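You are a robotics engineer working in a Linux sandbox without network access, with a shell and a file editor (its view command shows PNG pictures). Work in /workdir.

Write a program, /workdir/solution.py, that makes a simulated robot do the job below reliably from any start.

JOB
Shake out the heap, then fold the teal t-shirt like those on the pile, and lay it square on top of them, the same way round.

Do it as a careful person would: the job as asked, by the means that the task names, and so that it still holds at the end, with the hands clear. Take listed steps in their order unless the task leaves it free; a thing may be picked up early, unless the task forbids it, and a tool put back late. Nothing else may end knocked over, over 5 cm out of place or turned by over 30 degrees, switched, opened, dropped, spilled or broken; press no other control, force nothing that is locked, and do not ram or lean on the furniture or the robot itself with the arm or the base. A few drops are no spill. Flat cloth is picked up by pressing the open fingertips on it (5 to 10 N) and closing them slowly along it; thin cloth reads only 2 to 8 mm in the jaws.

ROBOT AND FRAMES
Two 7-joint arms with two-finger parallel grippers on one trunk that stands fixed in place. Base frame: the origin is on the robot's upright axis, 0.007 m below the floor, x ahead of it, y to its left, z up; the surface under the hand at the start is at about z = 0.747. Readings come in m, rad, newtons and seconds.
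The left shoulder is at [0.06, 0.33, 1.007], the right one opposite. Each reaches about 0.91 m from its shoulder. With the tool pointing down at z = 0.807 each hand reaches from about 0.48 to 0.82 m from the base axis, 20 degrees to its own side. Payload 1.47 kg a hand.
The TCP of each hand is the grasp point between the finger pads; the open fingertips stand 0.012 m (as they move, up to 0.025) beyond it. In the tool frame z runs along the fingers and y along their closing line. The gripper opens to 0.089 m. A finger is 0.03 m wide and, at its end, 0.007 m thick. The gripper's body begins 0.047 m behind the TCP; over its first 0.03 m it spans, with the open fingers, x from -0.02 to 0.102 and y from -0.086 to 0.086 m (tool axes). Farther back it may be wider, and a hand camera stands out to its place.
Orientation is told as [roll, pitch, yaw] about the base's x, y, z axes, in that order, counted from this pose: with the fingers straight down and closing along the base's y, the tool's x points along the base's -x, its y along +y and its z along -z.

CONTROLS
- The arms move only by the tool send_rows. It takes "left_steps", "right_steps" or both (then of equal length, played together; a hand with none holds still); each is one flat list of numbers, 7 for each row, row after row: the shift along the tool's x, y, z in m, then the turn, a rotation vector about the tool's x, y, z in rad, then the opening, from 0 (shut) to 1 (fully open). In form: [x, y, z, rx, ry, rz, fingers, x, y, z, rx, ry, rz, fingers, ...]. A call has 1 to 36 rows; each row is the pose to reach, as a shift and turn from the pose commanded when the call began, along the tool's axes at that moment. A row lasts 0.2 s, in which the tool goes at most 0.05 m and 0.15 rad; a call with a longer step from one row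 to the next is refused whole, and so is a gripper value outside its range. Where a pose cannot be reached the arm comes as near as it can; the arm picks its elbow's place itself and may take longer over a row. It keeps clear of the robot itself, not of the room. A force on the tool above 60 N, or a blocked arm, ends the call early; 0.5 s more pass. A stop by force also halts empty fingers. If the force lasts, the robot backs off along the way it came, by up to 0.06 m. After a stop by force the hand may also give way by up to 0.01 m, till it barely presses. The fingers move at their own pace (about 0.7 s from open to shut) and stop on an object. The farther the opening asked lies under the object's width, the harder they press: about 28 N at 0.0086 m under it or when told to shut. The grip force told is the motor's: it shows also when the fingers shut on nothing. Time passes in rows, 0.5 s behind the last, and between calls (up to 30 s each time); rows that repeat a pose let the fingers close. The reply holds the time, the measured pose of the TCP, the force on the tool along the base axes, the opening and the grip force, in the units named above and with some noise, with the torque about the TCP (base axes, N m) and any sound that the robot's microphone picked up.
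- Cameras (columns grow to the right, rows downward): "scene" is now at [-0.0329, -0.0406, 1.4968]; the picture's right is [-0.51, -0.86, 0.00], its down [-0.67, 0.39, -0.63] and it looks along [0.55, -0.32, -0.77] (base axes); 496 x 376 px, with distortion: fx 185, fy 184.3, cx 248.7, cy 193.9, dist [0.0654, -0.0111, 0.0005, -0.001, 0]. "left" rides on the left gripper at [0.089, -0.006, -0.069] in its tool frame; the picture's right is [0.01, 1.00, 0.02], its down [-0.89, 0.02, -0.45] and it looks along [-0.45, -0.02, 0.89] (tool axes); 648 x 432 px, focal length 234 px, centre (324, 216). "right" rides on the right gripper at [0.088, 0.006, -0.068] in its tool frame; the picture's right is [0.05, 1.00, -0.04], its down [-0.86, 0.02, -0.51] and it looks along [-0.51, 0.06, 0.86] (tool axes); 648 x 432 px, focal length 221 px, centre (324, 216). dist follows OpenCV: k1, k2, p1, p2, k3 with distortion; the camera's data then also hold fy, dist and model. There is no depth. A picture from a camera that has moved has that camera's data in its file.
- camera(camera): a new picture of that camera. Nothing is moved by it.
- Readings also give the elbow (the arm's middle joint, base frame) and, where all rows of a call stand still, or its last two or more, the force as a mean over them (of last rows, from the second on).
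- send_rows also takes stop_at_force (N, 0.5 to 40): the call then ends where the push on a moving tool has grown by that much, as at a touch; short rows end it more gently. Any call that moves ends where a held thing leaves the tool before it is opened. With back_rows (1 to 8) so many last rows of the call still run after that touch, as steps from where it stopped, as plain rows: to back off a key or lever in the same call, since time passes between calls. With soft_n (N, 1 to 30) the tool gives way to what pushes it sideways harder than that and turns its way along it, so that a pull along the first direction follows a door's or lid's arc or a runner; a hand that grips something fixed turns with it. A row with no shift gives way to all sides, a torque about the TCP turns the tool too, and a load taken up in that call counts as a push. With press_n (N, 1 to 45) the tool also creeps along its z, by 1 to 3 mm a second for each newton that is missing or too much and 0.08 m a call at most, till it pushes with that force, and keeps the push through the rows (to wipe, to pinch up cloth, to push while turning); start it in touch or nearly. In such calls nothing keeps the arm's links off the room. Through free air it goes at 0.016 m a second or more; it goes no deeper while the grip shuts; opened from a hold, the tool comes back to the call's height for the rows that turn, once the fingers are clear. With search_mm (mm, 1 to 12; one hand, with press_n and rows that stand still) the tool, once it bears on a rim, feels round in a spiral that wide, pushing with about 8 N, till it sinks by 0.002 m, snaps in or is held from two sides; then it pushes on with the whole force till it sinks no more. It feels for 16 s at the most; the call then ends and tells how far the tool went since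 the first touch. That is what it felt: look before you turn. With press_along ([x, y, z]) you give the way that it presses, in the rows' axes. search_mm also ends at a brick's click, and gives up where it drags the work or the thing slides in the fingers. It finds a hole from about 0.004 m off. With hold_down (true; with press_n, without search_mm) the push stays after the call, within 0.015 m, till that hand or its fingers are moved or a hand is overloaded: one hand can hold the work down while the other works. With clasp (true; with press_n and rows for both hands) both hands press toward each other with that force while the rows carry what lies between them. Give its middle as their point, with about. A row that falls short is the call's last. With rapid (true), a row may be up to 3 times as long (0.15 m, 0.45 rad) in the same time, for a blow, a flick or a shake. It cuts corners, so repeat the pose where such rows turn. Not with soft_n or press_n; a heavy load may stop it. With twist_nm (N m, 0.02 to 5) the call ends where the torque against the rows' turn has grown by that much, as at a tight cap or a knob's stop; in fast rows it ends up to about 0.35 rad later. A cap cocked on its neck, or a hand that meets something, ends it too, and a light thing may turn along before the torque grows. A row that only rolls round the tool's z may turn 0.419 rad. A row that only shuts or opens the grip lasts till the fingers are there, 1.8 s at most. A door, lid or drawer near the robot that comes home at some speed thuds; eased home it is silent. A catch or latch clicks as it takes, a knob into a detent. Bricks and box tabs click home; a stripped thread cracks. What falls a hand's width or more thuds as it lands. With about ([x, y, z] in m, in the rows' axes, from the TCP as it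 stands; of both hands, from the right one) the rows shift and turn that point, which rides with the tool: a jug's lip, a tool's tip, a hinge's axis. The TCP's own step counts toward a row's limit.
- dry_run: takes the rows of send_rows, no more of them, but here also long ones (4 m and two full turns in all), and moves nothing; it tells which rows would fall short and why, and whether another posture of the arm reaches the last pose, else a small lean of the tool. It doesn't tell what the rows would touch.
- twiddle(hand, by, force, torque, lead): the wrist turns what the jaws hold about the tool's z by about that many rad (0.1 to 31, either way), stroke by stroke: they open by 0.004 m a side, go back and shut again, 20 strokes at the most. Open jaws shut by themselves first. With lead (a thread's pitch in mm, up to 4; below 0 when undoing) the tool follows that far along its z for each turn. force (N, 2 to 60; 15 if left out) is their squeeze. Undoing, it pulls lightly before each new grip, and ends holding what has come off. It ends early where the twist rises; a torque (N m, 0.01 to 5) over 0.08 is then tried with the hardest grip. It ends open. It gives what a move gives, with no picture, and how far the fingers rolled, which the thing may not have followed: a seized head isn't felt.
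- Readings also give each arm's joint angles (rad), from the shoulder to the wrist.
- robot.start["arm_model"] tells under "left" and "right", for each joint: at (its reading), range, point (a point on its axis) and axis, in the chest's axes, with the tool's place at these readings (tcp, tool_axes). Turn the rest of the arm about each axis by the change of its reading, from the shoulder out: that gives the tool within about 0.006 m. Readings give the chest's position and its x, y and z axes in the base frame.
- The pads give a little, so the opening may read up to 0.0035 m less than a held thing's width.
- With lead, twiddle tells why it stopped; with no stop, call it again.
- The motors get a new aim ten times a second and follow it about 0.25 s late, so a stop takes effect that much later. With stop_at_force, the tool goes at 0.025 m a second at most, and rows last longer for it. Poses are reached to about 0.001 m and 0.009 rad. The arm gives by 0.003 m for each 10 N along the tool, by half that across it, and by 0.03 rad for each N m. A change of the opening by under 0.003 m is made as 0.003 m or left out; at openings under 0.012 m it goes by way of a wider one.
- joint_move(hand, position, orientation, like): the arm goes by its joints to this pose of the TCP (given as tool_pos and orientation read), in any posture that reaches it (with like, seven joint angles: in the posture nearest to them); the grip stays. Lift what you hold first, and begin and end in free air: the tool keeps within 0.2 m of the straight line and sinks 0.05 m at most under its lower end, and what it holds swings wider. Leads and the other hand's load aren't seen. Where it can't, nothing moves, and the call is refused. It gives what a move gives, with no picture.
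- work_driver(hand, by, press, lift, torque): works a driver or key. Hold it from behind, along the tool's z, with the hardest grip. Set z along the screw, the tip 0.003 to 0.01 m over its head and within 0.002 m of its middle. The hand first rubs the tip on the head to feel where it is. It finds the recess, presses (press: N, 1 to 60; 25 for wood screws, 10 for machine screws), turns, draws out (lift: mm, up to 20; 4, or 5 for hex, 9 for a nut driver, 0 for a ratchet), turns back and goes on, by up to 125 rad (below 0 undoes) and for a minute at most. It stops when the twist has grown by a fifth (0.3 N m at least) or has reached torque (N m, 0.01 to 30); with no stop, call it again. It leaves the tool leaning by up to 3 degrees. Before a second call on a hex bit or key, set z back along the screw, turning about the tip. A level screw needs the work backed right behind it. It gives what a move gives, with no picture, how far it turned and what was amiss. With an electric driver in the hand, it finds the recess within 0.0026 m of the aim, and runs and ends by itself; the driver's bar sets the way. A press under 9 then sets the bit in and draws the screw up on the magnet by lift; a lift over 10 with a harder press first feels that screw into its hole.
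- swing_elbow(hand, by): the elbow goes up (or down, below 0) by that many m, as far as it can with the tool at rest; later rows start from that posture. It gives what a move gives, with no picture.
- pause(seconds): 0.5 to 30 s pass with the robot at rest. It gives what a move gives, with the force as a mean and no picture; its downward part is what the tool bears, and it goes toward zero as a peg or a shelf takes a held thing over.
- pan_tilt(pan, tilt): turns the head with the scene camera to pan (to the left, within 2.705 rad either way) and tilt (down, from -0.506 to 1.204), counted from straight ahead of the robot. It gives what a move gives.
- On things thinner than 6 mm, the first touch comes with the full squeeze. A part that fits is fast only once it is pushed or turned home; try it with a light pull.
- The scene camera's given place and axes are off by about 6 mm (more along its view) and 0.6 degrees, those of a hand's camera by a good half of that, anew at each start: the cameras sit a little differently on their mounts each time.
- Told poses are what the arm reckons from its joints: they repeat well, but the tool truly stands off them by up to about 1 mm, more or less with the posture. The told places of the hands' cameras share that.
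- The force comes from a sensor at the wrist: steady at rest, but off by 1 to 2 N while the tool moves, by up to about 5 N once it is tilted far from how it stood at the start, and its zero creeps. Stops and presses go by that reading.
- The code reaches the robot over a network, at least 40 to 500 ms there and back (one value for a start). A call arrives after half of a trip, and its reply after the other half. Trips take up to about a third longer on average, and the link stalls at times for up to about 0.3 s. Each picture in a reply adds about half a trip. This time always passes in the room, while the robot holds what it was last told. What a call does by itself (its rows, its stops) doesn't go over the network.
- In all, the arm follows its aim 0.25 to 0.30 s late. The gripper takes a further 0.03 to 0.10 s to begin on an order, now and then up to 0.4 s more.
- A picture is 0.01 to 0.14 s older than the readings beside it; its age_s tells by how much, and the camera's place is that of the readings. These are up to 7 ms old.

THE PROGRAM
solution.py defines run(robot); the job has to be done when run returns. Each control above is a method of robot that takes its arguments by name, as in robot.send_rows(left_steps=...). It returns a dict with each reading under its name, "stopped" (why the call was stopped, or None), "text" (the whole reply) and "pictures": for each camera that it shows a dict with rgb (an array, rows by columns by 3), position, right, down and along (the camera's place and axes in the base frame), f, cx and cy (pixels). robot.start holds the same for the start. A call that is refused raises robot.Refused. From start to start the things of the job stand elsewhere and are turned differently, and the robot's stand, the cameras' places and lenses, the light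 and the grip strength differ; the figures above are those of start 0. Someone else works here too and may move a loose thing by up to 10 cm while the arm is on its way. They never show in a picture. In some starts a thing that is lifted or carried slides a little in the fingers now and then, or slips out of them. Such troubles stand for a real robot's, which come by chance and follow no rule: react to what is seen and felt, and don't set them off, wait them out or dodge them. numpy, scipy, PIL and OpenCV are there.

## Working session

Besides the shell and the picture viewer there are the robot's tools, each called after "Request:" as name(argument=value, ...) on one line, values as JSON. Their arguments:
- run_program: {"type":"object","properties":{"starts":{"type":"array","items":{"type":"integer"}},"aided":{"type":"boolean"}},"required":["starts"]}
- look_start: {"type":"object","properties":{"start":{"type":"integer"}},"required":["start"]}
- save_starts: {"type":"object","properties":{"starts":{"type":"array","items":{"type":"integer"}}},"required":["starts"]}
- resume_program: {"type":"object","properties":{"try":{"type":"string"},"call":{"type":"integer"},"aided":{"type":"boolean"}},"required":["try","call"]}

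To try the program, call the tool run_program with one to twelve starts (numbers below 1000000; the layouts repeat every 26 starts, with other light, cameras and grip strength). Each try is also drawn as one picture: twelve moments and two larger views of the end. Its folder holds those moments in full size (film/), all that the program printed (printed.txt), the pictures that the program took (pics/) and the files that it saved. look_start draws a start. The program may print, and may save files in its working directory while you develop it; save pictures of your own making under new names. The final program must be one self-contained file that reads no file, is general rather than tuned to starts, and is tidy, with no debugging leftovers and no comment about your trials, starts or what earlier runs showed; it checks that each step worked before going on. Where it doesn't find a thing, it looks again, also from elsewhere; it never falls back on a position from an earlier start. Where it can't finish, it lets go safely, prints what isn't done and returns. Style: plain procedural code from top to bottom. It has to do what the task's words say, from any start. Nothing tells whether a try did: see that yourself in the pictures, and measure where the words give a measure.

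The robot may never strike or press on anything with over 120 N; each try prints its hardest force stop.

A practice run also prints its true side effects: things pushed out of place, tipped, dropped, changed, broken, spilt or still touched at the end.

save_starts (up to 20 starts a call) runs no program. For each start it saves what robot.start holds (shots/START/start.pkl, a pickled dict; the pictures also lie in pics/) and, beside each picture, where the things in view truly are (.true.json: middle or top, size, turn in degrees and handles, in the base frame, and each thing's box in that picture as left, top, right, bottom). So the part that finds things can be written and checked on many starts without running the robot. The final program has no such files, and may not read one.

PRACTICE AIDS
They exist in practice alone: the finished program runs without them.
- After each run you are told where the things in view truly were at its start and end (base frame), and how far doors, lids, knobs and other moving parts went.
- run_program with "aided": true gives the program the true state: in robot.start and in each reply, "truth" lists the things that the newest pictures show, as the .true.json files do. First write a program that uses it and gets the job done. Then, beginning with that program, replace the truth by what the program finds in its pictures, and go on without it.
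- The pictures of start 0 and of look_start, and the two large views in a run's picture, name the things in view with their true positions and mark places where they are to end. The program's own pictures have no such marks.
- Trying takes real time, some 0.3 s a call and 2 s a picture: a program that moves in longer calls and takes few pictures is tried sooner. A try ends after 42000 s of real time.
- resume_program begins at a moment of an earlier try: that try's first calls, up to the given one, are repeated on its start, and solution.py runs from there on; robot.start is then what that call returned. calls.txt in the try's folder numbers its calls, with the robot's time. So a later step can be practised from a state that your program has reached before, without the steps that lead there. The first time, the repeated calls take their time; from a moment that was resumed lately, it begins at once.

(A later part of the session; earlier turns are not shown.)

View /workdir/view/a.png

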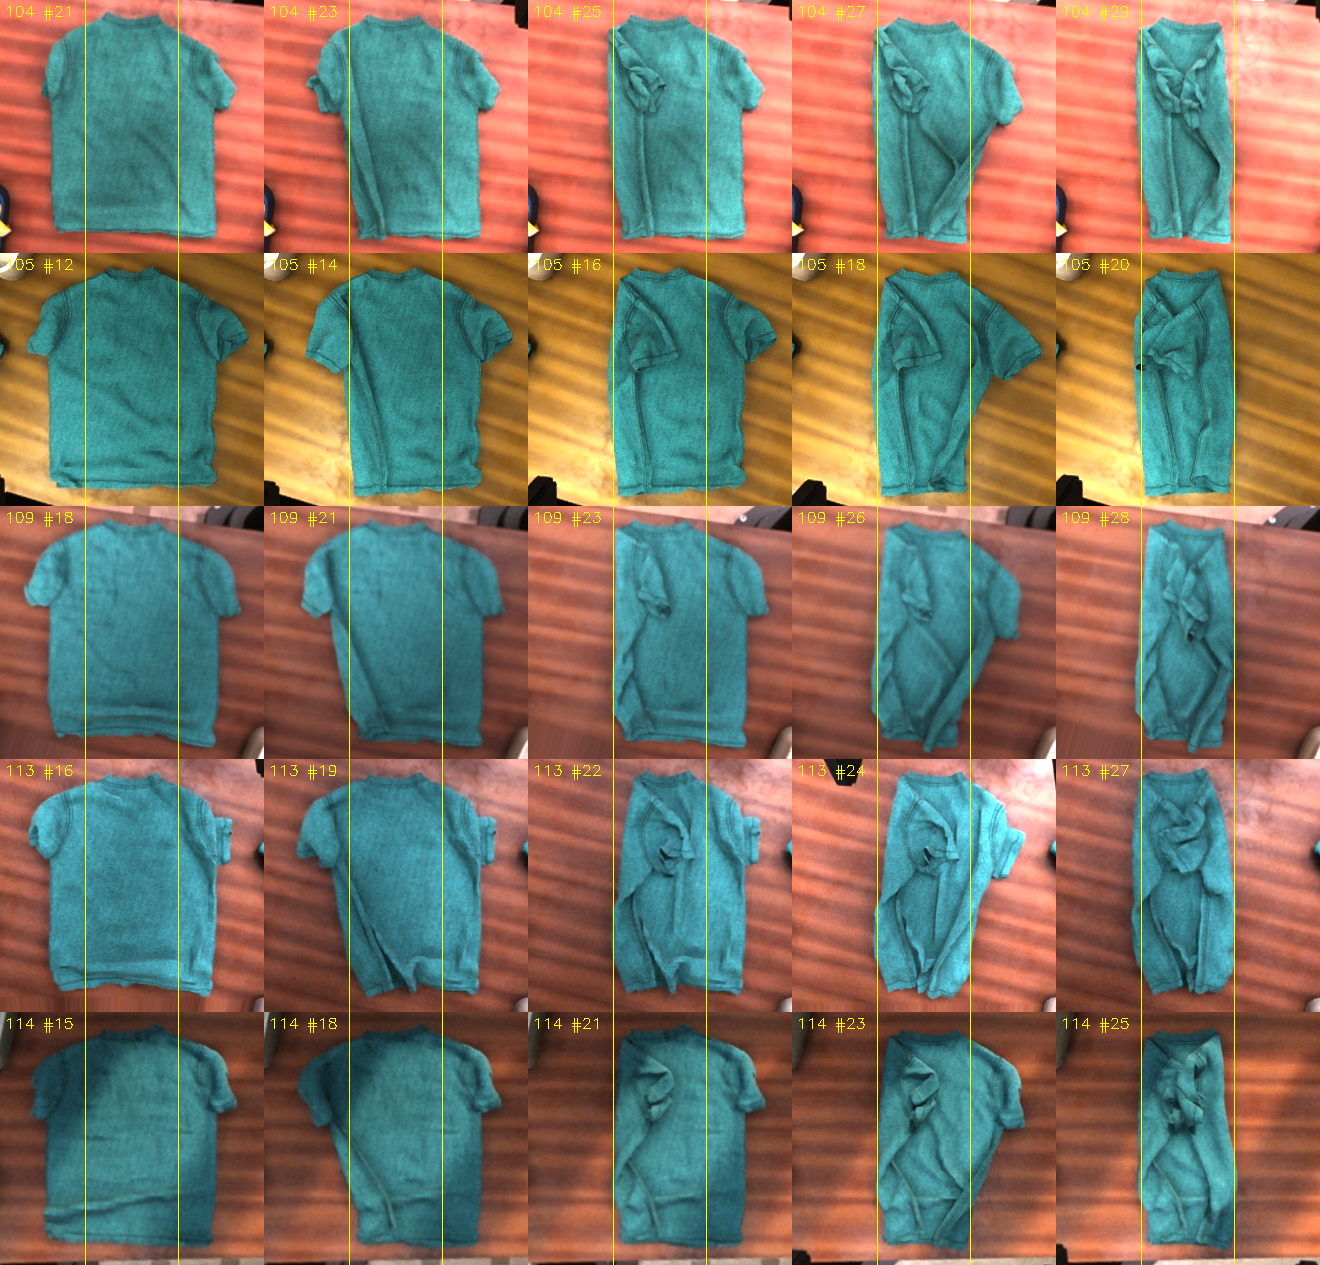

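```bash
cd /workdir && wc -l src/*.py && cat src/10_motion.py src/20_vision.py
```

```text
  217 src/10_motion.py
  362 src/20_vision.py
   80 src/25_fit.py
  426 src/30_unfold.py
  274 src/40_fold.py
   23 src/90_run.py
 1382 total
"""Shake out a heaped t-shirt, fold it like those on the pile and lay it on top of them."""
from types import SimpleNamespace

import cv2
import numpy as np
from scipy import ndimage, optimize
from scipy.spatial.transform import Rotation

HANDS = ("left", "right")
SHOULDER = {"left": np.array([0.06, 0.33, 1.007]), "right": np.array([0.06, -0.33, 1.007])}
REST = {"left": np.array([0.40, 0.25, 1.12]), "right": np.array([0.42, -0.50, 1.15])}
WRIST_REACH, WRIST_OFFSET, HAND_LENGTH, FINGERTIP = 0.649, 0.076, 0.247, 0.025
FULL_GAP = 0.089
NOMINAL_TABLE = 0.747
PILE_HEIGHT = 0.036
ROUNDS = 26
FINGERS_DOWN, TOOL_AT_ZERO = np.diag([1.0, -1, -1]), np.diag([-1.0, 1, -1])
TILTS = np.dstack(np.meshgrid(*[np.linspace(-1.32, 1.32, 67)] * 2)).reshape(-1, 2)


class Unfinished(Exception):
    """The job cannot go on."""


# ---------------------------------------------------------------- geometry

def size(v):
    return np.linalg.norm(v, axis=-1)


def unit(v):
    return np.asarray(v, float) / max(size(v), 1e-9)


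def heading(v):
    return np.arctan2(v[..., 1], v[..., 0])


def ray(angle):
    return np.stack([np.cos(angle), np.sin(angle)], -1)


def left_of(v):
    return v[..., ::-1] * (-1, 1)


def wrap(angle, period=2 * np.pi):
    return (angle + period / 2) % period - period / 2


def turned(points, angle):
    points = np.asarray(points)
    return points[..., :1] * ray(angle) + points[..., 1:] * left_of(ray(angle))


def excess(value, scale):
    """A cost that is nothing up to 0, and 1 at `scale`."""
    return (np.maximum(value, 0) / scale) ** 2


def cheapest(cost, low, high):
    """The least cost and its parameters, found by sampling ever more closely round the best ones."""
    random = np.random.default_rng(0)
    plans = random.uniform(low, high, (8000, len(low)))
    for width in (0.08, 0.04, 0.02, 0.01):
        best = plans[np.argsort(cost(plans))[:20]]
        plans = np.clip(random.normal(np.repeat(best, 100, axis=0), width * np.subtract(high, low)), low, high)
    costs = cost(plans)
    return costs.min(), plans[np.argmin(costs)]


# ---------------------------------------------------------------- arm motion
# A pose is the TCP's x, y and z, the heading of the tool's x, the fingers' tilt toward x and y, and their gap.

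def axes(pose):
    tilt = Rotation.from_rotvec([pose[5], -pose[4], 0])
    return (tilt * Rotation.from_euler("z", pose[3])).as_matrix() @ FINGERS_DOWN


def pointing(tilt):
    angle = size(tilt)[..., None]
    return np.concatenate([tilt * np.sinc(angle / np.pi), -np.cos(angle)], -1)


def where(job, hand):
    measured = Rotation.from_euler("xyz", job.reply[hand + "_orientation"]).as_matrix() @ TOOL_AT_ZERO
    tilt = unit(measured[:2, 2]) * np.arccos(np.clip(-measured[2, 2], -1, 1))
    yaw = heading(Rotation.from_rotvec([-tilt[1], tilt[0], 0]).apply(measured[:, 0]))
    yaw = job.yaw[hand] + wrap(yaw - job.yaw[hand])
    return np.array([*job.reply[hand + "_tool_pos"], yaw, *tilt, job.gap[hand]])


def fingertips(pose):
    return pose[:3] + FINGERTIP * pointing(pose[4:6])


def changed(pose, shift=(0, 0, 0), gap=None):
    return np.array([*(pose[:3] + shift), *pose[3:6], pose[6] if gap is None else gap])


def from_shoulder(hand, points):
    return np.asarray(points)[..., :2] - SHOULDER[hand][:2]


def spare_reach(hand, tips, tilt):
    """How far the arm is from being stretched."""
    fingers = pointing(tilt)
    wrist = tips - (HAND_LENGTH + FINGERTIP) * fingers - SHOULDER[hand]
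    axial = (wrist * fingers).sum(-1)
    radial = np.sqrt(np.maximum(size(wrist) ** 2 - axial ** 2, 0))
    return WRIST_REACH - np.hypot(axial, radial - WRIST_OFFSET)


def spare_on_table(job, hand, points, yaw, leans):
    """The most reach that a hand has to spare with both fingertips on the table."""
    tips = np.insert(points, 2, job.table, axis=-1)
    return np.max([spare_reach(hand, tips, lean * ray(yaw)) for lean in leans], axis=0)


def pose_at(job, hand, point, height, yaw, gap=0.0, lean=0.0, roll=0.0):
    """The pose with the fingertips' lowest corner at a height over a point, tilted as wanted if the reach allows.

    Leaning keeps both fingertips equally high, and rolling does not.
    """
    tilts = TILTS + (lean, roll)
    corner = np.abs(np.sin(tilts)) @ (0.012, 0.006 + gap / 2)
    tips = np.column_stack([point + 0.011 * np.tanh(5 * tilts[:, :1]) * ray(yaw), job.table + height + corner])
    cost = TILTS ** 2 @ (1, 1 + 300 * gap) + 300 * np.maximum(0.015 - spare_reach(hand, tips, turned(tilts, yaw)), 0)
    wrists = tips - HAND_LENGTH * pointing(turned(tilts, yaw))
    cost += 300 * sum(np.maximum(0.27 - size(from_shoulder(side, wrists)), 0) for side in HANDS)
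    too_flat = (tilts[:, 0] < -0.3 - 5 * height) | (size(tilts) > 0.9 + 2 * height)
    best = np.argmin(cost + 1000 * too_flat)
    tilt = turned(tilts[best], yaw)
    return np.array([*(tips[best] - FINGERTIP * pointing(tilt)), yaw, *tilt, gap])


def within_reach(hand, pose):
    """The pose, tilted farther outward if the arm needs that."""
    pose = pose.copy()
    for _ in range(60):
        if spare_reach(hand, fingertips(pose), pose[4:6]) < 0.012:
            pose[4:6] += 0.01 * unit(from_shoulder(hand, pose))
    return pose


def in_rows(job, routes, shift, turn, soft=False):
    """The routes cut into rows of a greatest shift and turn, the hands in step with each other."""
    routes = {hand: np.array([where(job, hand), *route]) for hand, route in routes.items()}
    legs = np.array([np.diff(route, axis=0) for route in routes.values()])
    rows = np.max([size(legs[..., :3]) / shift, (np.abs(legs[..., 3]) + size(legs[..., 4:6])) / turn,
                   soft * np.abs(legs[..., 6]) / 0.025], axis=(0, 1))
    marks = np.concatenate([[0], np.cumsum(np.maximum(np.ceil(rows), 1))])
    times = sorted([*np.arange(1, marks[-1] + 1), *([0.4, marks[-1] - 0.4] if soft else [])])
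    return {hand: np.array([np.interp(times, marks, column) for column in route.T]).T
            for hand, route in routes.items()}


def play(job, paths, **options):
    """Send one pose per row, or more rows where it is too far; tells whether all rows were played."""
    pace = 3 if options.get("rapid") else 1
    paths = in_rows(job, paths, 0.0495 * pace, 0.148 * pace)
    for first in range(0, len(next(iter(paths.values()))), 36):
        steps = {}
        for hand, path in paths.items():
            here = where(job, hand)
            frame = axes(here)
            steps[hand + "_steps"] = [
                float(value) for pose in path[first:first + 36] for value in (
                    *(frame.T @ (pose[:3] - here[:3])),
                    *Rotation.from_matrix(frame.T @ axes(pose)).as_rotvec(),
                    np.clip(pose[6] / FULL_GAP, 0, 1))]
        job.reply = job.robot.send_rows(**steps, **options)
        cut = bool(job.reply["stopped"]) or "out of reach" in job.reply["text"]
        for hand, path in paths.items():
            rows = path[first:first + 36]
            last = np.argmin(size(rows[:, :3] - job.reply[hand + "_tool_pos"])) if cut else -1
            job.yaw[hand], job.gap[hand] = rows[last, 3], rows[last, 6]
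        log_move(job, paths, options)  #D
        if cut:
            return False
    return True


def glide(job, routes, step=0.045, **options):
    """Move through waypoints, starting and ending softly."""
    return play(job, in_rows(job, routes, step, 0.14, soft=True), **options)


def lifted_clear(job, hand):
    here = where(job, hand)
    return changed(here, (0, 0, max(0.0, job.table + 0.16 - here[2])))


def unwind(job, hand, pose):
    """Bring an empty hand to a pose in free air, with the elbow up and the wrist within its range."""
    outward = float(heading(from_shoulder(hand, pose)))
    job.reply = job.robot.joint_move(
        hand=hand, position=pose[:3].tolist(),
        orientation=Rotation.from_matrix(axes(pose) @ TOOL_AT_ZERO).as_euler("xyz").tolist(),
        like=[outward if hand == "right" else -outward, -0.2, 0, 1.7, 0, 1.5, 0])
    job.yaw[hand] = pose[3]
    log_move(job, {hand: [where(job, hand)]}, {"joint": 1})  #D


def travel(job, hand, pose):
    """Raise an empty hand and bring it to a pose, in a posture that leaves room for the other arm."""
    arrived = size(where(job, hand) - pose) < 0.02 or glide(job, {hand: [lifted_clear(job, hand), pose]})
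    if not arrived or abs(job.reply[hand + "_joint angles"][2]) > 0.3:
        unwind(job, hand, pose)


def rest_pose(hand):
    return np.array([*REST[hand], heading(from_shoulder(hand, REST[hand])), 0, 0, FULL_GAP])


def park(job, hand):
    travel(job, hand, rest_pose(hand))

# ---------------------------------------------------------------- seeing
# Pictures are redrawn onto a map of the table, whose columns run along x and whose rows run along y.

CELL = 0.002
MAP_ORIGIN = np.array([0.10, -1.15])
MAP_SHAPE = (800, 500)


def to_cells(points):
    return (np.asarray(points) - MAP_ORIGIN) / CELL


def from_cells(cells):
    return np.asarray(cells) * CELL + MAP_ORIGIN


def map_points():
    return from_cells(np.dstack(np.meshgrid(np.arange(MAP_SHAPE[1]), np.arange(MAP_SHAPE[0]))))


def points_of(mask):
    return from_cells(np.argwhere(mask)[:, ::-1])


def sample(field, points):
    cells = np.rint(to_cells(points)).astype(int)
    return field[np.clip(cells[..., 1], 0, MAP_SHAPE[0] - 1), np.clip(cells[..., 0], 0, MAP_SHAPE[1] - 1)]


def depth_in(mask):
    return cv2.distanceTransform(np.pad(mask, 1).astype(np.uint8), cv2.DIST_L2, 5)[1:-1, 1:-1] * CELL


def distance_to(mask):
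    return np.minimum(cv2.distanceTransform((~mask).astype(np.uint8), cv2.DIST_L2, 5), 1e4) * CELL


def grown(mask, radius):
    return distance_to(mask) <= radius


def opened(mask, radius):
    return grown(depth_in(mask) > radius, radius) & mask


def area(mask):
    return mask.sum() * CELL ** 2


def pieces(mask, least=0.0):
    """The connected parts of a mask, largest first."""
    count, labels, stats, _ = cv2.connectedComponentsWithStats(mask.astype(np.uint8))
    order = sorted(range(1, count), key=lambda k: -stats[k, cv2.CC_STAT_AREA])
    return [labels == k for k in order if stats[k, cv2.CC_STAT_AREA] * CELL ** 2 > least]


def outline(mask):
    contours = cv2.findContours(mask.astype(np.uint8), cv2.RETR_EXTERNAL, cv2.CHAIN_APPROX_NONE)[0]
    return from_cells(max(contours, key=len)[:, 0])


def filled(polygon):
    corners = np.rint(to_cells(polygon)).astype(np.int32)
    return cv2.fillPoly(np.zeros(MAP_SHAPE, np.uint8), [corners], 1) > 0


def hull(mask):
    return filled(cv2.convexHull(points_of(mask).astype(np.float32))[:, 0])


def pixels(picture, points):
    offset = np.asarray(points) - picture["position"]
    depth = np.maximum(offset @ picture["along"], 1e-3)
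    x, y = offset @ picture["right"] / depth, offset @ picture["down"] / depth
    k1, k2 = picture.get("dist", (0, 0))[:2]
    square = np.minimum(x * x + y * y, 3)
    bulge = 1 + k1 * square + k2 * square ** 2
    return np.stack([picture["cx"] + picture["f"] * x * bulge,
                     picture["cy"] + picture.get("fy", picture["f"]) * y * bulge], -1).astype(np.float32)


def unhidden(picture, pose):
    """The pixels of a hand's picture that its own gripper does not cover."""
    clear = np.ones(picture["rgb"].shape[:2], np.uint8)
    clear[int(picture["cy"] + 0.62 * picture["f"]):] = 0
    half = pose[6] / 2
    for side in (-1, 1):
        finger = np.array([(x, side * y, z) for x in (-0.02, 0.02) for y, z in (
            (half - 0.005, 0.02), (half + 0.013, 0.02), (half - 0.005, -0.05), (half + 0.04, -0.05))])
        shape = cv2.convexHull(pixels(picture, pose[:3] + finger @ axes(pose).T))
        cv2.fillConvexPoly(clear, shape.astype(np.int32), 0)
    return clear


def redraw(picture, points):
    """The picture's colours at a grid of points in the room, and which of them it shows."""
    spots = pixels(picture, points)
    clear = picture.get("clear", np.ones(picture["rgb"].shape[:2], np.uint8))
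    colours = cv2.remap(np.ascontiguousarray(picture["rgb"]), spots, None, cv2.INTER_LINEAR,
                        borderMode=cv2.BORDER_REPLICATE)
    return colours.astype(np.float32), cv2.remap(clear, spots, None, cv2.INTER_NEAREST) > 0


def from_above(picture, height):
    return redraw(picture, np.dstack([map_points(), np.full(MAP_SHAPE, height)]))


def teal(colours, level=0.03):
    red, green, blue = np.moveaxis(cv2.GaussianBlur(colours, (0, 0), 0.8), -1, 0)
    total = red + green + blue + 10
    return ((green - red) / total > level) & (blue > red) & (blue - red < 1.8 * (green - red))


def teal_things(colours, seen):
    return [ndimage.binary_fill_holes(piece) for piece in pieces(opened(teal(colours) & seen, 0.006), 0.008)]


def blueness(colours, mask):
    red, green, blue = np.median(colours[mask], axis=0)
    return (blue - red) / max(green - red, 1)


def print_in(colours, cloth):
    """The light part of the chest print, where the cloth shows it."""
    plain = np.median(colours[cloth], axis=0)
    light = (depth_in(cloth) > 0.006) & (colours[..., 0] > 1.15 * plain[1]) & (colours[..., 1] > 1.15 * plain[1])
    return opened(light, 0.003)


def with_print(colours, cloth, allowed):
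    """The cloth together with its print, which is not teal but is bluer than the table."""
    near = grown(hull(cloth), 0.02) & allowed & ~grown(cloth, 0.003)
    if near.any():
        smooth = cv2.GaussianBlur(colours, (0, 0), 0.8) + 3
        blue = smooth[..., 2] / smooth.sum(2)
        level = np.percentile(blue[near], 40)
        bluer = opened(near & (blue > level + max(0.45 * (np.median(blue[cloth]) - level), 0.04)), 0.003)
        cloth = pieces(cloth | grown(bluer, 0.004) & (grown(cloth, 0.003) | bluer))[0]
    return ndimage.binary_fill_holes(cloth)


def bare_table(colours, seen, cloth):
    """The stretch of table top round the cloth, up to the sharp edges of other things and of the table."""
    smooth = cv2.GaussianBlur(colours, (0, 0), 2.2) + 12
    shares = smooth / smooth.sum(2, keepdims=True)
    light = np.log(smooth.sum(2))
    tint = np.sqrt(sum((slope ** 2).sum(2) for slope in np.gradient(shares, axis=(0, 1))))
    slopes = np.dstack(np.gradient(light))
    around = grown(cloth, 0.08) & ~grown(cloth, 0.02) & seen
    plain = slopes[around & (tint < 2 * np.median(tint[around]))]
    spread, directions = np.linalg.eigh(np.cov(plain.T))
    shade = np.linalg.norm(slopes @ directions / np.maximum(5 * np.sqrt(spread), 0.02), axis=2)
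    edges = np.zeros(MAP_SHAPE, bool)
    for piece in pieces((tint > max(0.0022, 3.5 * np.median(tint[around]))) | (shade > 1), 0.0005):
        edges |= piece
    inner = pieces(depth_in(seen & ~edges & ~cloth) > 0.02, 0.01)
    return grown(max(inner, key=lambda piece: (piece & around).sum()), 0.026) if inner else seen & False


def photo(job, hand):
    picture = dict(job.robot.camera(camera=hand)["pictures"][hand])
    pose = changed(where(job, hand), gap=job.reply[hand + "_finger_gap"])
    picture["clear"] = unhidden(picture, pose)
    picture["position"] = picture["position"] + axes(pose) @ job.lens_shift[hand]
    log_photo(job, hand, picture)  #D
    return picture


def camera_mount(job, hand):
    """Where a hand's camera sits in the tool's frame, and the tilt that points its clear view straight down."""
    picture, pose = job.robot.start["pictures"].get(hand) or photo(job, hand), where(job, hand)
    lens = (picture["position"] - pose[:3]) @ axes(pose)
    top_row = (picture["along"] - picture["down"] * picture["cy"] / picture["f"]) @ axes(pose)
    aim = unit(top_row) + unit(np.array([0, 0, 0.012]) - lens)
    return lens, np.arctan2(-aim[0], aim[2])


def view_pose(job, centre, height, yaw):
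    """The pose of the right hand that brings its camera over `centre`, as nearly as the arm reaches."""
    lens, tilt = job.mount
    pose = np.array([*centre, job.table + height, yaw, *(tilt * ray(yaw)), FULL_GAP])
    pose[:3] -= axes(pose) @ lens
    pose[0] = max(pose[0], 0.27)
    while spare_reach("right", fingertips(pose), pose[4:6]) < 0.02:
        pose[:3] += 0.01 * unit(SHOULDER["right"] - pose[:3])
    return pose


def look(job, centre, height, yaw=0.0):
    travel(job, "right", view_pose(job, centre, height, yaw))
    return photo(job, "right")


def shirt_in(job, picture, above=0.005):
    """The loose shirt as a picture shows it on the table, or None."""
    colours, seen = from_above(picture, job.table + above)
    pile = grown(job.pile.mask, 0.008)
    lens = picture["position"]
    scale = (lens[2] - job.table - above) / (lens[2] - job.table - PILE_HEIGHT)
    pile = hull(pile | filled(lens[:2] + (outline(pile) - lens[:2]) * scale))
    found = pieces(opened(teal(colours) & seen & ~pile & (job.room > -0.05), 0.003), 0.001)
    if not found:
        return None
    mask = with_print(colours, found[0], seen & ~pile & (job.room > 0))
    return SimpleNamespace(mask=mask, colours=colours, print=print_in(colours, mask),
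                           centre=points_of(mask).mean(0), whole=not (grown(mask, 0.006) & ~seen).any())


def pile_has_moved(job, picture):
    colours, seen = from_above(picture, job.table + PILE_HEIGHT)
    around = size(map_points() - job.pile.print_at) < 0.06
    printed = print_in(colours, job.pile.mask) & around
    log(job, "MOVED?", seen[around].all(), printed.any() and size(points_of(printed).mean(0) - job.pile.print_at))  #D
    return seen[around].all() and not (printed.any() and size(points_of(printed).mean(0) - job.pile.print_at) < 0.012)


def find_shirt(job, height=0.5, above=0.005):
    """Look where the shirt was last, and from elsewhere if that does not show all of it."""
    places = [job.shirt_at, job.middle, job.middle + (0, -0.25), job.middle + (-0.15, 0.1)]
    shirt = None
    for _ in range(4):
        picture = look(job, places.pop(0), height)
        if pile_has_moved(job, picture):
            find_pile(job, job.pile.centre)
        shirt = shirt_in(job, picture, above) or shirt
        if shirt and shirt.whole:
            break
        places, height = ([shirt.centre] if shirt else []) + places, 0.58
    if not shirt:
        raise Unfinished("the t-shirt is not to be seen on the table")
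    job.shirt_at = shirt.centre
    return shirt


def squared_up(mask, angle):
    """Middle, heading, length and width of a four-sided piece whose long sides run roughly toward `angle`."""
    edge, centre = outline(mask), points_of(mask).mean(0)
    for _ in range(2):
        local = turned(edge - centre, -angle)
        sides = local[np.abs(local[:, 0]) < np.ptp(local[:, 0]) / 2 - 0.04]
        if min((sides[:, 1] > 0).sum(), (sides[:, 1] < 0).sum()) > 20:
            angle += np.mean([np.arctan(np.polyfit(*sides[sides[:, 1] * side > 0].T, 1)[0]) for side in (-1, 1)])
    along, across = turned(edge, -angle).T
    low, high = np.transpose([np.percentile(along, (3, 99)), np.percentile(across, (6, 94))])
    return SimpleNamespace(mask=mask, centre=turned((low + high) / 2, angle), angle=wrap(angle),
                           length=high[0] - low[0], width=high[1] - low[1])


def folded_shape(mask, printed):
    """The rectangle of a folded shirt that lies print up, heading toward its collar."""
    centre, _, degrees = cv2.minAreaRect(outline(mask).astype(np.float32))
    print_at = points_of(printed).mean(0)
    box = squared_up(mask, max(np.radians(degrees + 90 * np.arange(4)), key=lambda a: ray(a) @ (centre - print_at)))
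    box.print_at = print_at
    return box


# ---------------------------------------------------------------- the table and what is on it

def pile_likeness(colours, mask):
    box = cv2.minAreaRect(outline(mask).astype(np.float32))[1]
    return area(mask) / (box[0] * box[1]) + min(area(print_in(colours, mask)) / area(mask), 0.08) * 5


def behind_front_edge(views, things):
    """The far side of that straight line, before the things on the table, across which the colour changes most."""
    best = (-np.inf,)
    for angle in np.radians(np.arange(-20, 20.1, 0.5)):
        offsets = np.linspace(0.1, (outline(hull(things)) @ ray(angle)).min(), 150)
        grid = offsets[:, None, None] * ray(angle) + np.linspace(-0.75, 0.1, 60)[:, None] * left_of(ray(angle))
        before, behind = grid - 0.006 * ray(angle), grid + 0.006 * ray(angle)
        steps = np.hstack([size(sample(colours, before) - sample(colours, behind)) for colours, _ in views])
        shown = np.hstack([sample(seen, before) & sample(seen & ~things, behind) for _, seen in views])
        steps = (np.minimum(steps, 50) * shown).sum(1) / (shown.sum(1) + 10)
        best = max(best, (steps.max(), angle, offsets[np.argmax(steps)]))
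    return map_points() @ ray(best[1]) > best[2]


def deepest_in_reach(mask):
    depth = depth_in(mask) * (size(from_shoulder("right", map_points())) < 0.62)
    return from_cells(np.unravel_index(np.argmax(depth), MAP_SHAPE)[::-1])


def survey(job):
    """Map the free table, the pile and the heap from several views."""
    bare, views, finds = np.zeros(MAP_SHAPE, bool), [], []
    for centre in ((0.48, -0.25), (0.58, -0.50), (0.62, -0.15), (0.45, -0.45)):
        colours, seen = from_above(look(job, centre, 0.6), job.table)
        views.append((colours, seen))
        things = [thing for thing in teal_things(colours, seen) if blueness(colours, thing) < 1.48]
        if things:
            bare |= bare_table(colours, seen, np.any(things, axis=0))
        if len(things) >= 2:
            things.sort(key=lambda thing: -pile_likeness(colours, thing))
            heap = min(things[1:], key=lambda thing: abs(blueness(colours, thing) - blueness(colours, things[0])))
            finds.append((things[0], heap))
        if len(finds) == 2:
            break
    if not finds or not bare.any():
        raise Unfinished("the heap and the pile are not both to be seen")
    pile, heap = (np.any(masks, axis=0) for masks in zip(*finds))
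    job.top = hull(bare | pile | heap) & behind_front_edge(views, grown(pile | heap, 0.01))
    things = opened(job.top & ~bare & ~grown(pile | heap, 0.03), 0.012)
    job.free = job.top & ~np.any([np.zeros(MAP_SHAPE, bool), *pieces(things, 0.008)], axis=0)
    job.elbowroom = distance_to(job.top & ~job.free)
    job.shirt_at = points_of(heap).mean(0)
    job.middle = deepest_in_reach(job.free & ~pile)
    touch_table(job, deepest_in_reach(bare & job.top & ~heap))
    align_camera(job)
    find_pile(job, points_of(finds[0][0]).mean(0))


def touch_table(job, spot):
    high, above, below = (pose_at(job, "right", spot, height, 0.0, 0.04) for height in (0.15, 0.035, -0.04))
    glide(job, {"right": [high, above]})
    if glide(job, {"right": [below]}, stop_at_force=4):
        raise Unfinished("the table is not felt where it was seen")
    play(job, {"right": [where(job, "right")] * 3}, press_n=5)
    job.table = fingertips(where(job, "right"))[2] + 0.001


def align_camera(job):
    """Correct the right camera's place by how far the heap seems to move when the hand makes half a turn."""
    spot = SHOULDER["right"][:2] + 0.45 * unit(from_shoulder("right", job.shirt_at))
    centres = []
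    for yaw in (-np.pi / 2, np.pi / 2):
        colours, seen = from_above(look(job, spot, 0.45, yaw), job.table + 0.02)
        centres += [points_of(thing).mean(0) for thing in teal_things(colours, seen)
                    if sample(thing, job.shirt_at) and not (grown(thing, 0.006) & ~seen).any()]
    log(job, "ALIGN", np.ravel(centres))  #D
    if len(centres) == 2 and size(centres[1] - centres[0]) < 0.03:
        shift = np.append(left_of(centres[1] - centres[0]) / 2, 0)
        job.lens_shift["right"] = shift @ axes(view_pose(job, spot, 0.45, 0.0))


def pile_in(job, picture, near):
    """The folded shirt that a picture shows whole, with its print, nearest to a point; or None."""
    colours, seen = from_above(picture, job.table + PILE_HEIGHT)
    things = [thing for thing in teal_things(colours, seen)
              if area(print_in(colours, thing)) > 0.001 and not (grown(thing, 0.006) & ~seen).any()]
    if not things:
        return None
    mask = min(things, key=lambda thing: size(points_of(thing).mean(0) - near))
    pile = folded_shape(mask, print_in(colours, mask))
    log_map(job, "pile", colours, [mask, job.free], [pile.centre, pile.centre + 0.1 * ray(pile.angle)])  #D
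    log(job, "PILE", pile.centre, pile.angle, pile.length, pile.width, "print", pile.print_at)  #D
    return pile if pile.length * pile.width < 0.055 else None


def find_pile(job, near):
    """Measure the pile from straight above, and note how much room is left round it."""
    for height in (0.4, 0.5, 0.58):
        pile = pile_in(job, look(job, near, height), near)
        if pile:
            job.pile = pile
            free = job.free & ~pile.mask
            job.room = depth_in(free) - distance_to(free)
            job.gangway = distance_to(job.top & ~free) - depth_in(job.top & ~free)
            return
    raise Unfinished("the pile is not to be seen")
```

```bash
cd /workdir && cat src/25_fit.py src/90_run.py dev/variant.py build.sh
```

```text
# ---------------------------------------------------------------- the cut of a t-shirt
# In the shirt's own frame x runs from the hem to the collar and y across; the origin is the body's middle.

HALF_CUT = np.array([(0.202, 0), (0.215, 0.052), (0.200, 0.066), (0.172, 0.140),
                     (0.115, 0.250), (0.030, 0.207), (0.043, 0.160), (-0.215, 0.157)])
CUT = np.vstack([HALF_CUT, HALF_CUT[:0:-1] * (1, -1)])
HEM_CORNERS, SLEEVE_TIPS, CUT_SHOULDERS = CUT[[7, 8]], CUT[[4, 11]], CUT[[3, 12]]
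CUT_AT = from_cells(MAP_SHAPE[::-1]) / 2 + MAP_ORIGIN / 2
CUT_MASK = filled(CUT + CUT_AT)
CUT_DISTANCE = distance_to(CUT_MASK) - depth_in(CUT_MASK)
CUT_EDGE = outline(CUT_MASK)[::10] - CUT_AT
CUT_COLLAR = np.array([(np.interp(abs(y), *HALF_CUT[:4].T[::-1]), y) for y in np.linspace(-0.1, 0.1, 31)])
CUT_SIDES = np.array([(x, y) for x in np.linspace(-0.15, -0.02, 8) for y in (-0.158, 0.158)])
CUT_HEM = np.linspace((-0.215, -0.08), (-0.215, 0.08), 7)


def smooth_sample(field, points):
    return ndimage.map_coordinates(field, to_cells(points).T[::-1], order=1, mode="nearest")


def mirrored(points, crease):
    """How far points lie beyond a crease (normal's heading, offset), and their mirror images in it."""
    beyond = points @ ray(crease[0]) - crease[1]
    return beyond, points - 2 * beyond[..., None] * ray(crease[0])


def misfits(edge, outside, centre, angle, crease, read):
    """Distances between a seen outline and the cut, laid at `centre` and `angle` and folded over at `crease`."""
    centre = np.asarray(centre)[..., None, :]
    beyond, image = mirrored(edge, crease)
    layers = [read(CUT_DISTANCE, turned(points - centre, -angle) + CUT_AT) for points in (edge, image)]
    model = turned(CUT_EDGE, angle) + centre
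    over, image = mirrored(model, crease)
    sticking_out = read(outside, np.where(over[..., None] > 0, image, model))
    return np.concatenate([np.maximum(beyond, np.minimum(*layers)), sticking_out], -1)


def fit_creased(shirt):
    """The best match of the cut, folded over along one crease, to the shirt's outline."""
    edge = outline(shirt.mask)
    normals = np.radians(np.arange(0, 360, 3))
    offsets = edge @ ray(normals).T
    rims = np.percentile(offsets, 90, axis=0)
    straight = np.exp(-((offsets - rims) / 0.015) ** 2).sum(0)
    peaks = np.flatnonzero(straight == ndimage.maximum_filter1d(straight, 11, mode="wrap"))
    edge, outside = edge[::max(len(edge) // 80, 1)], distance_to(shirt.mask)
    centres = shirt.centre + np.dstack(np.meshgrid(*[np.linspace(-0.14, 0.14, 15)] * 2)).reshape(-1, 2)
    guesses = []
    for peak in peaks[np.argsort(-straight[peaks])[:4]]:
        crease = normals[peak], rims[peak]
        kept = centres[mirrored(centres, crease)[0] < 0.03]
        for angle in np.radians(np.arange(0, 360, 10)):
            cost = np.abs(misfits(edge, outside, kept, angle, crease, sample)).mean(1)
            guesses.append((cost.min(), *kept[np.argmin(cost)], angle, *crease))
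    fits = [optimize.least_squares(lambda p: misfits(edge, outside, p[:2], p[2], p[3:], smooth_sample), guess[1:],
                                   loss="soft_l1", f_scale=0.005, diff_step=1e-3, max_nfev=25)
            for guess in sorted(guesses)[:8]]
    best = min(fits, key=lambda fit: fit.cost)
    return SimpleNamespace(centre=best.x[:2], angle=wrap(best.x[2]), crease=best.x[3:], error=np.abs(best.fun).mean())


def fit_open(shirt, angle):
    """The cut laid onto an open shirt by its collar, which lies roughly toward `angle`, and by its sides."""
    outside = distance_to(shirt.mask) - depth_in(shirt.mask)
    marks = np.vstack([CUT_COLLAR, CUT_SIDES])
    fits = [optimize.least_squares(lambda p: smooth_sample(outside, turned(marks, p[2]) + p[:2]),
                                   [*(shirt.centre + shift * left_of(ray(angle))), angle + turn],
                                   loss="soft_l1", f_scale=0.004)
            for shift in (-0.02, 0.02) for turn in (-0.1, 0.1)]
    best = min(fits, key=lambda fit: fit.cost)
    return SimpleNamespace(centre=best.x[:2], angle=wrap(best.x[2]), crease=(0, 9), error=np.abs(best.fun).mean())


def placed(fit, points):
    """Where points of the cut lie on the table."""
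    points = turned(points, fit.angle) + fit.centre
    over, image = mirrored(points, fit.crease)
    return np.where(over[..., None] > 0, image, points)



def run(robot):
    job = SimpleNamespace(robot=robot, reply=robot.start, table=NOMINAL_TABLE, rounds=ROUNDS,
                          random=np.random.default_rng(0), lens_shift=dict.fromkeys(HANDS, np.zeros(3)),
                          yaw=dict.fromkeys(HANDS, 0.0), gap=dict.fromkeys(HANDS, FULL_GAP))
    job.mount = camera_mount(job, "right")
    try:
        for hand in HANDS:
            unwind(job, hand, rest_pose(hand))
        job.reply = robot.pan_tilt(pan=float(heading(SHOW_AT)), tilt=0.65)
        survey(job)
        while True:
            shirt, fit = shake_out(job)
            packet, face = halve(job, box_of(fold_sides(job, shirt, fit), fit.angle))
            if packet and stack(job, packet, face):
                break
            set_down(job)
        if not lies_on_pile(job):
            raise Unfinished("the t-shirt does not lie square on the pile")
    except (Unfinished, robot.Refused) as trouble:
        print("Not done:", trouble)
    set_down(job)
import os as _os
def snap(job, cam='scene'):
    log_photo(job, 'scene', job.robot.camera(camera=cam)["pictures"][cam])
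ROUNDS = 11
_S = int((_os.getcwd().split('start') + ['1'])[1])
ORDER = -1 if _S % 4 == 3 else 1
def leeway_of(job):
    return 1.0 if job.rounds > 3 else 1.6
_neat = is_neat
def is_neat(job, box, length):
    _neat(job, box, length)
    job.rounds = 0
    return True
#!/bin/bash
# ./build.sh [extra files]  -> solution.py with logging ; ./build.sh final -> clean
cd /workdir
if [ "$1" = final ]; then cat src/*.py | grep -v '#D$' > solution.py; else cat src/*.py "$@" dev/debug.py > solution.py; fi
python3 -m py_compile solution.py && wc -l solution.py
python3 dev/names.py
```

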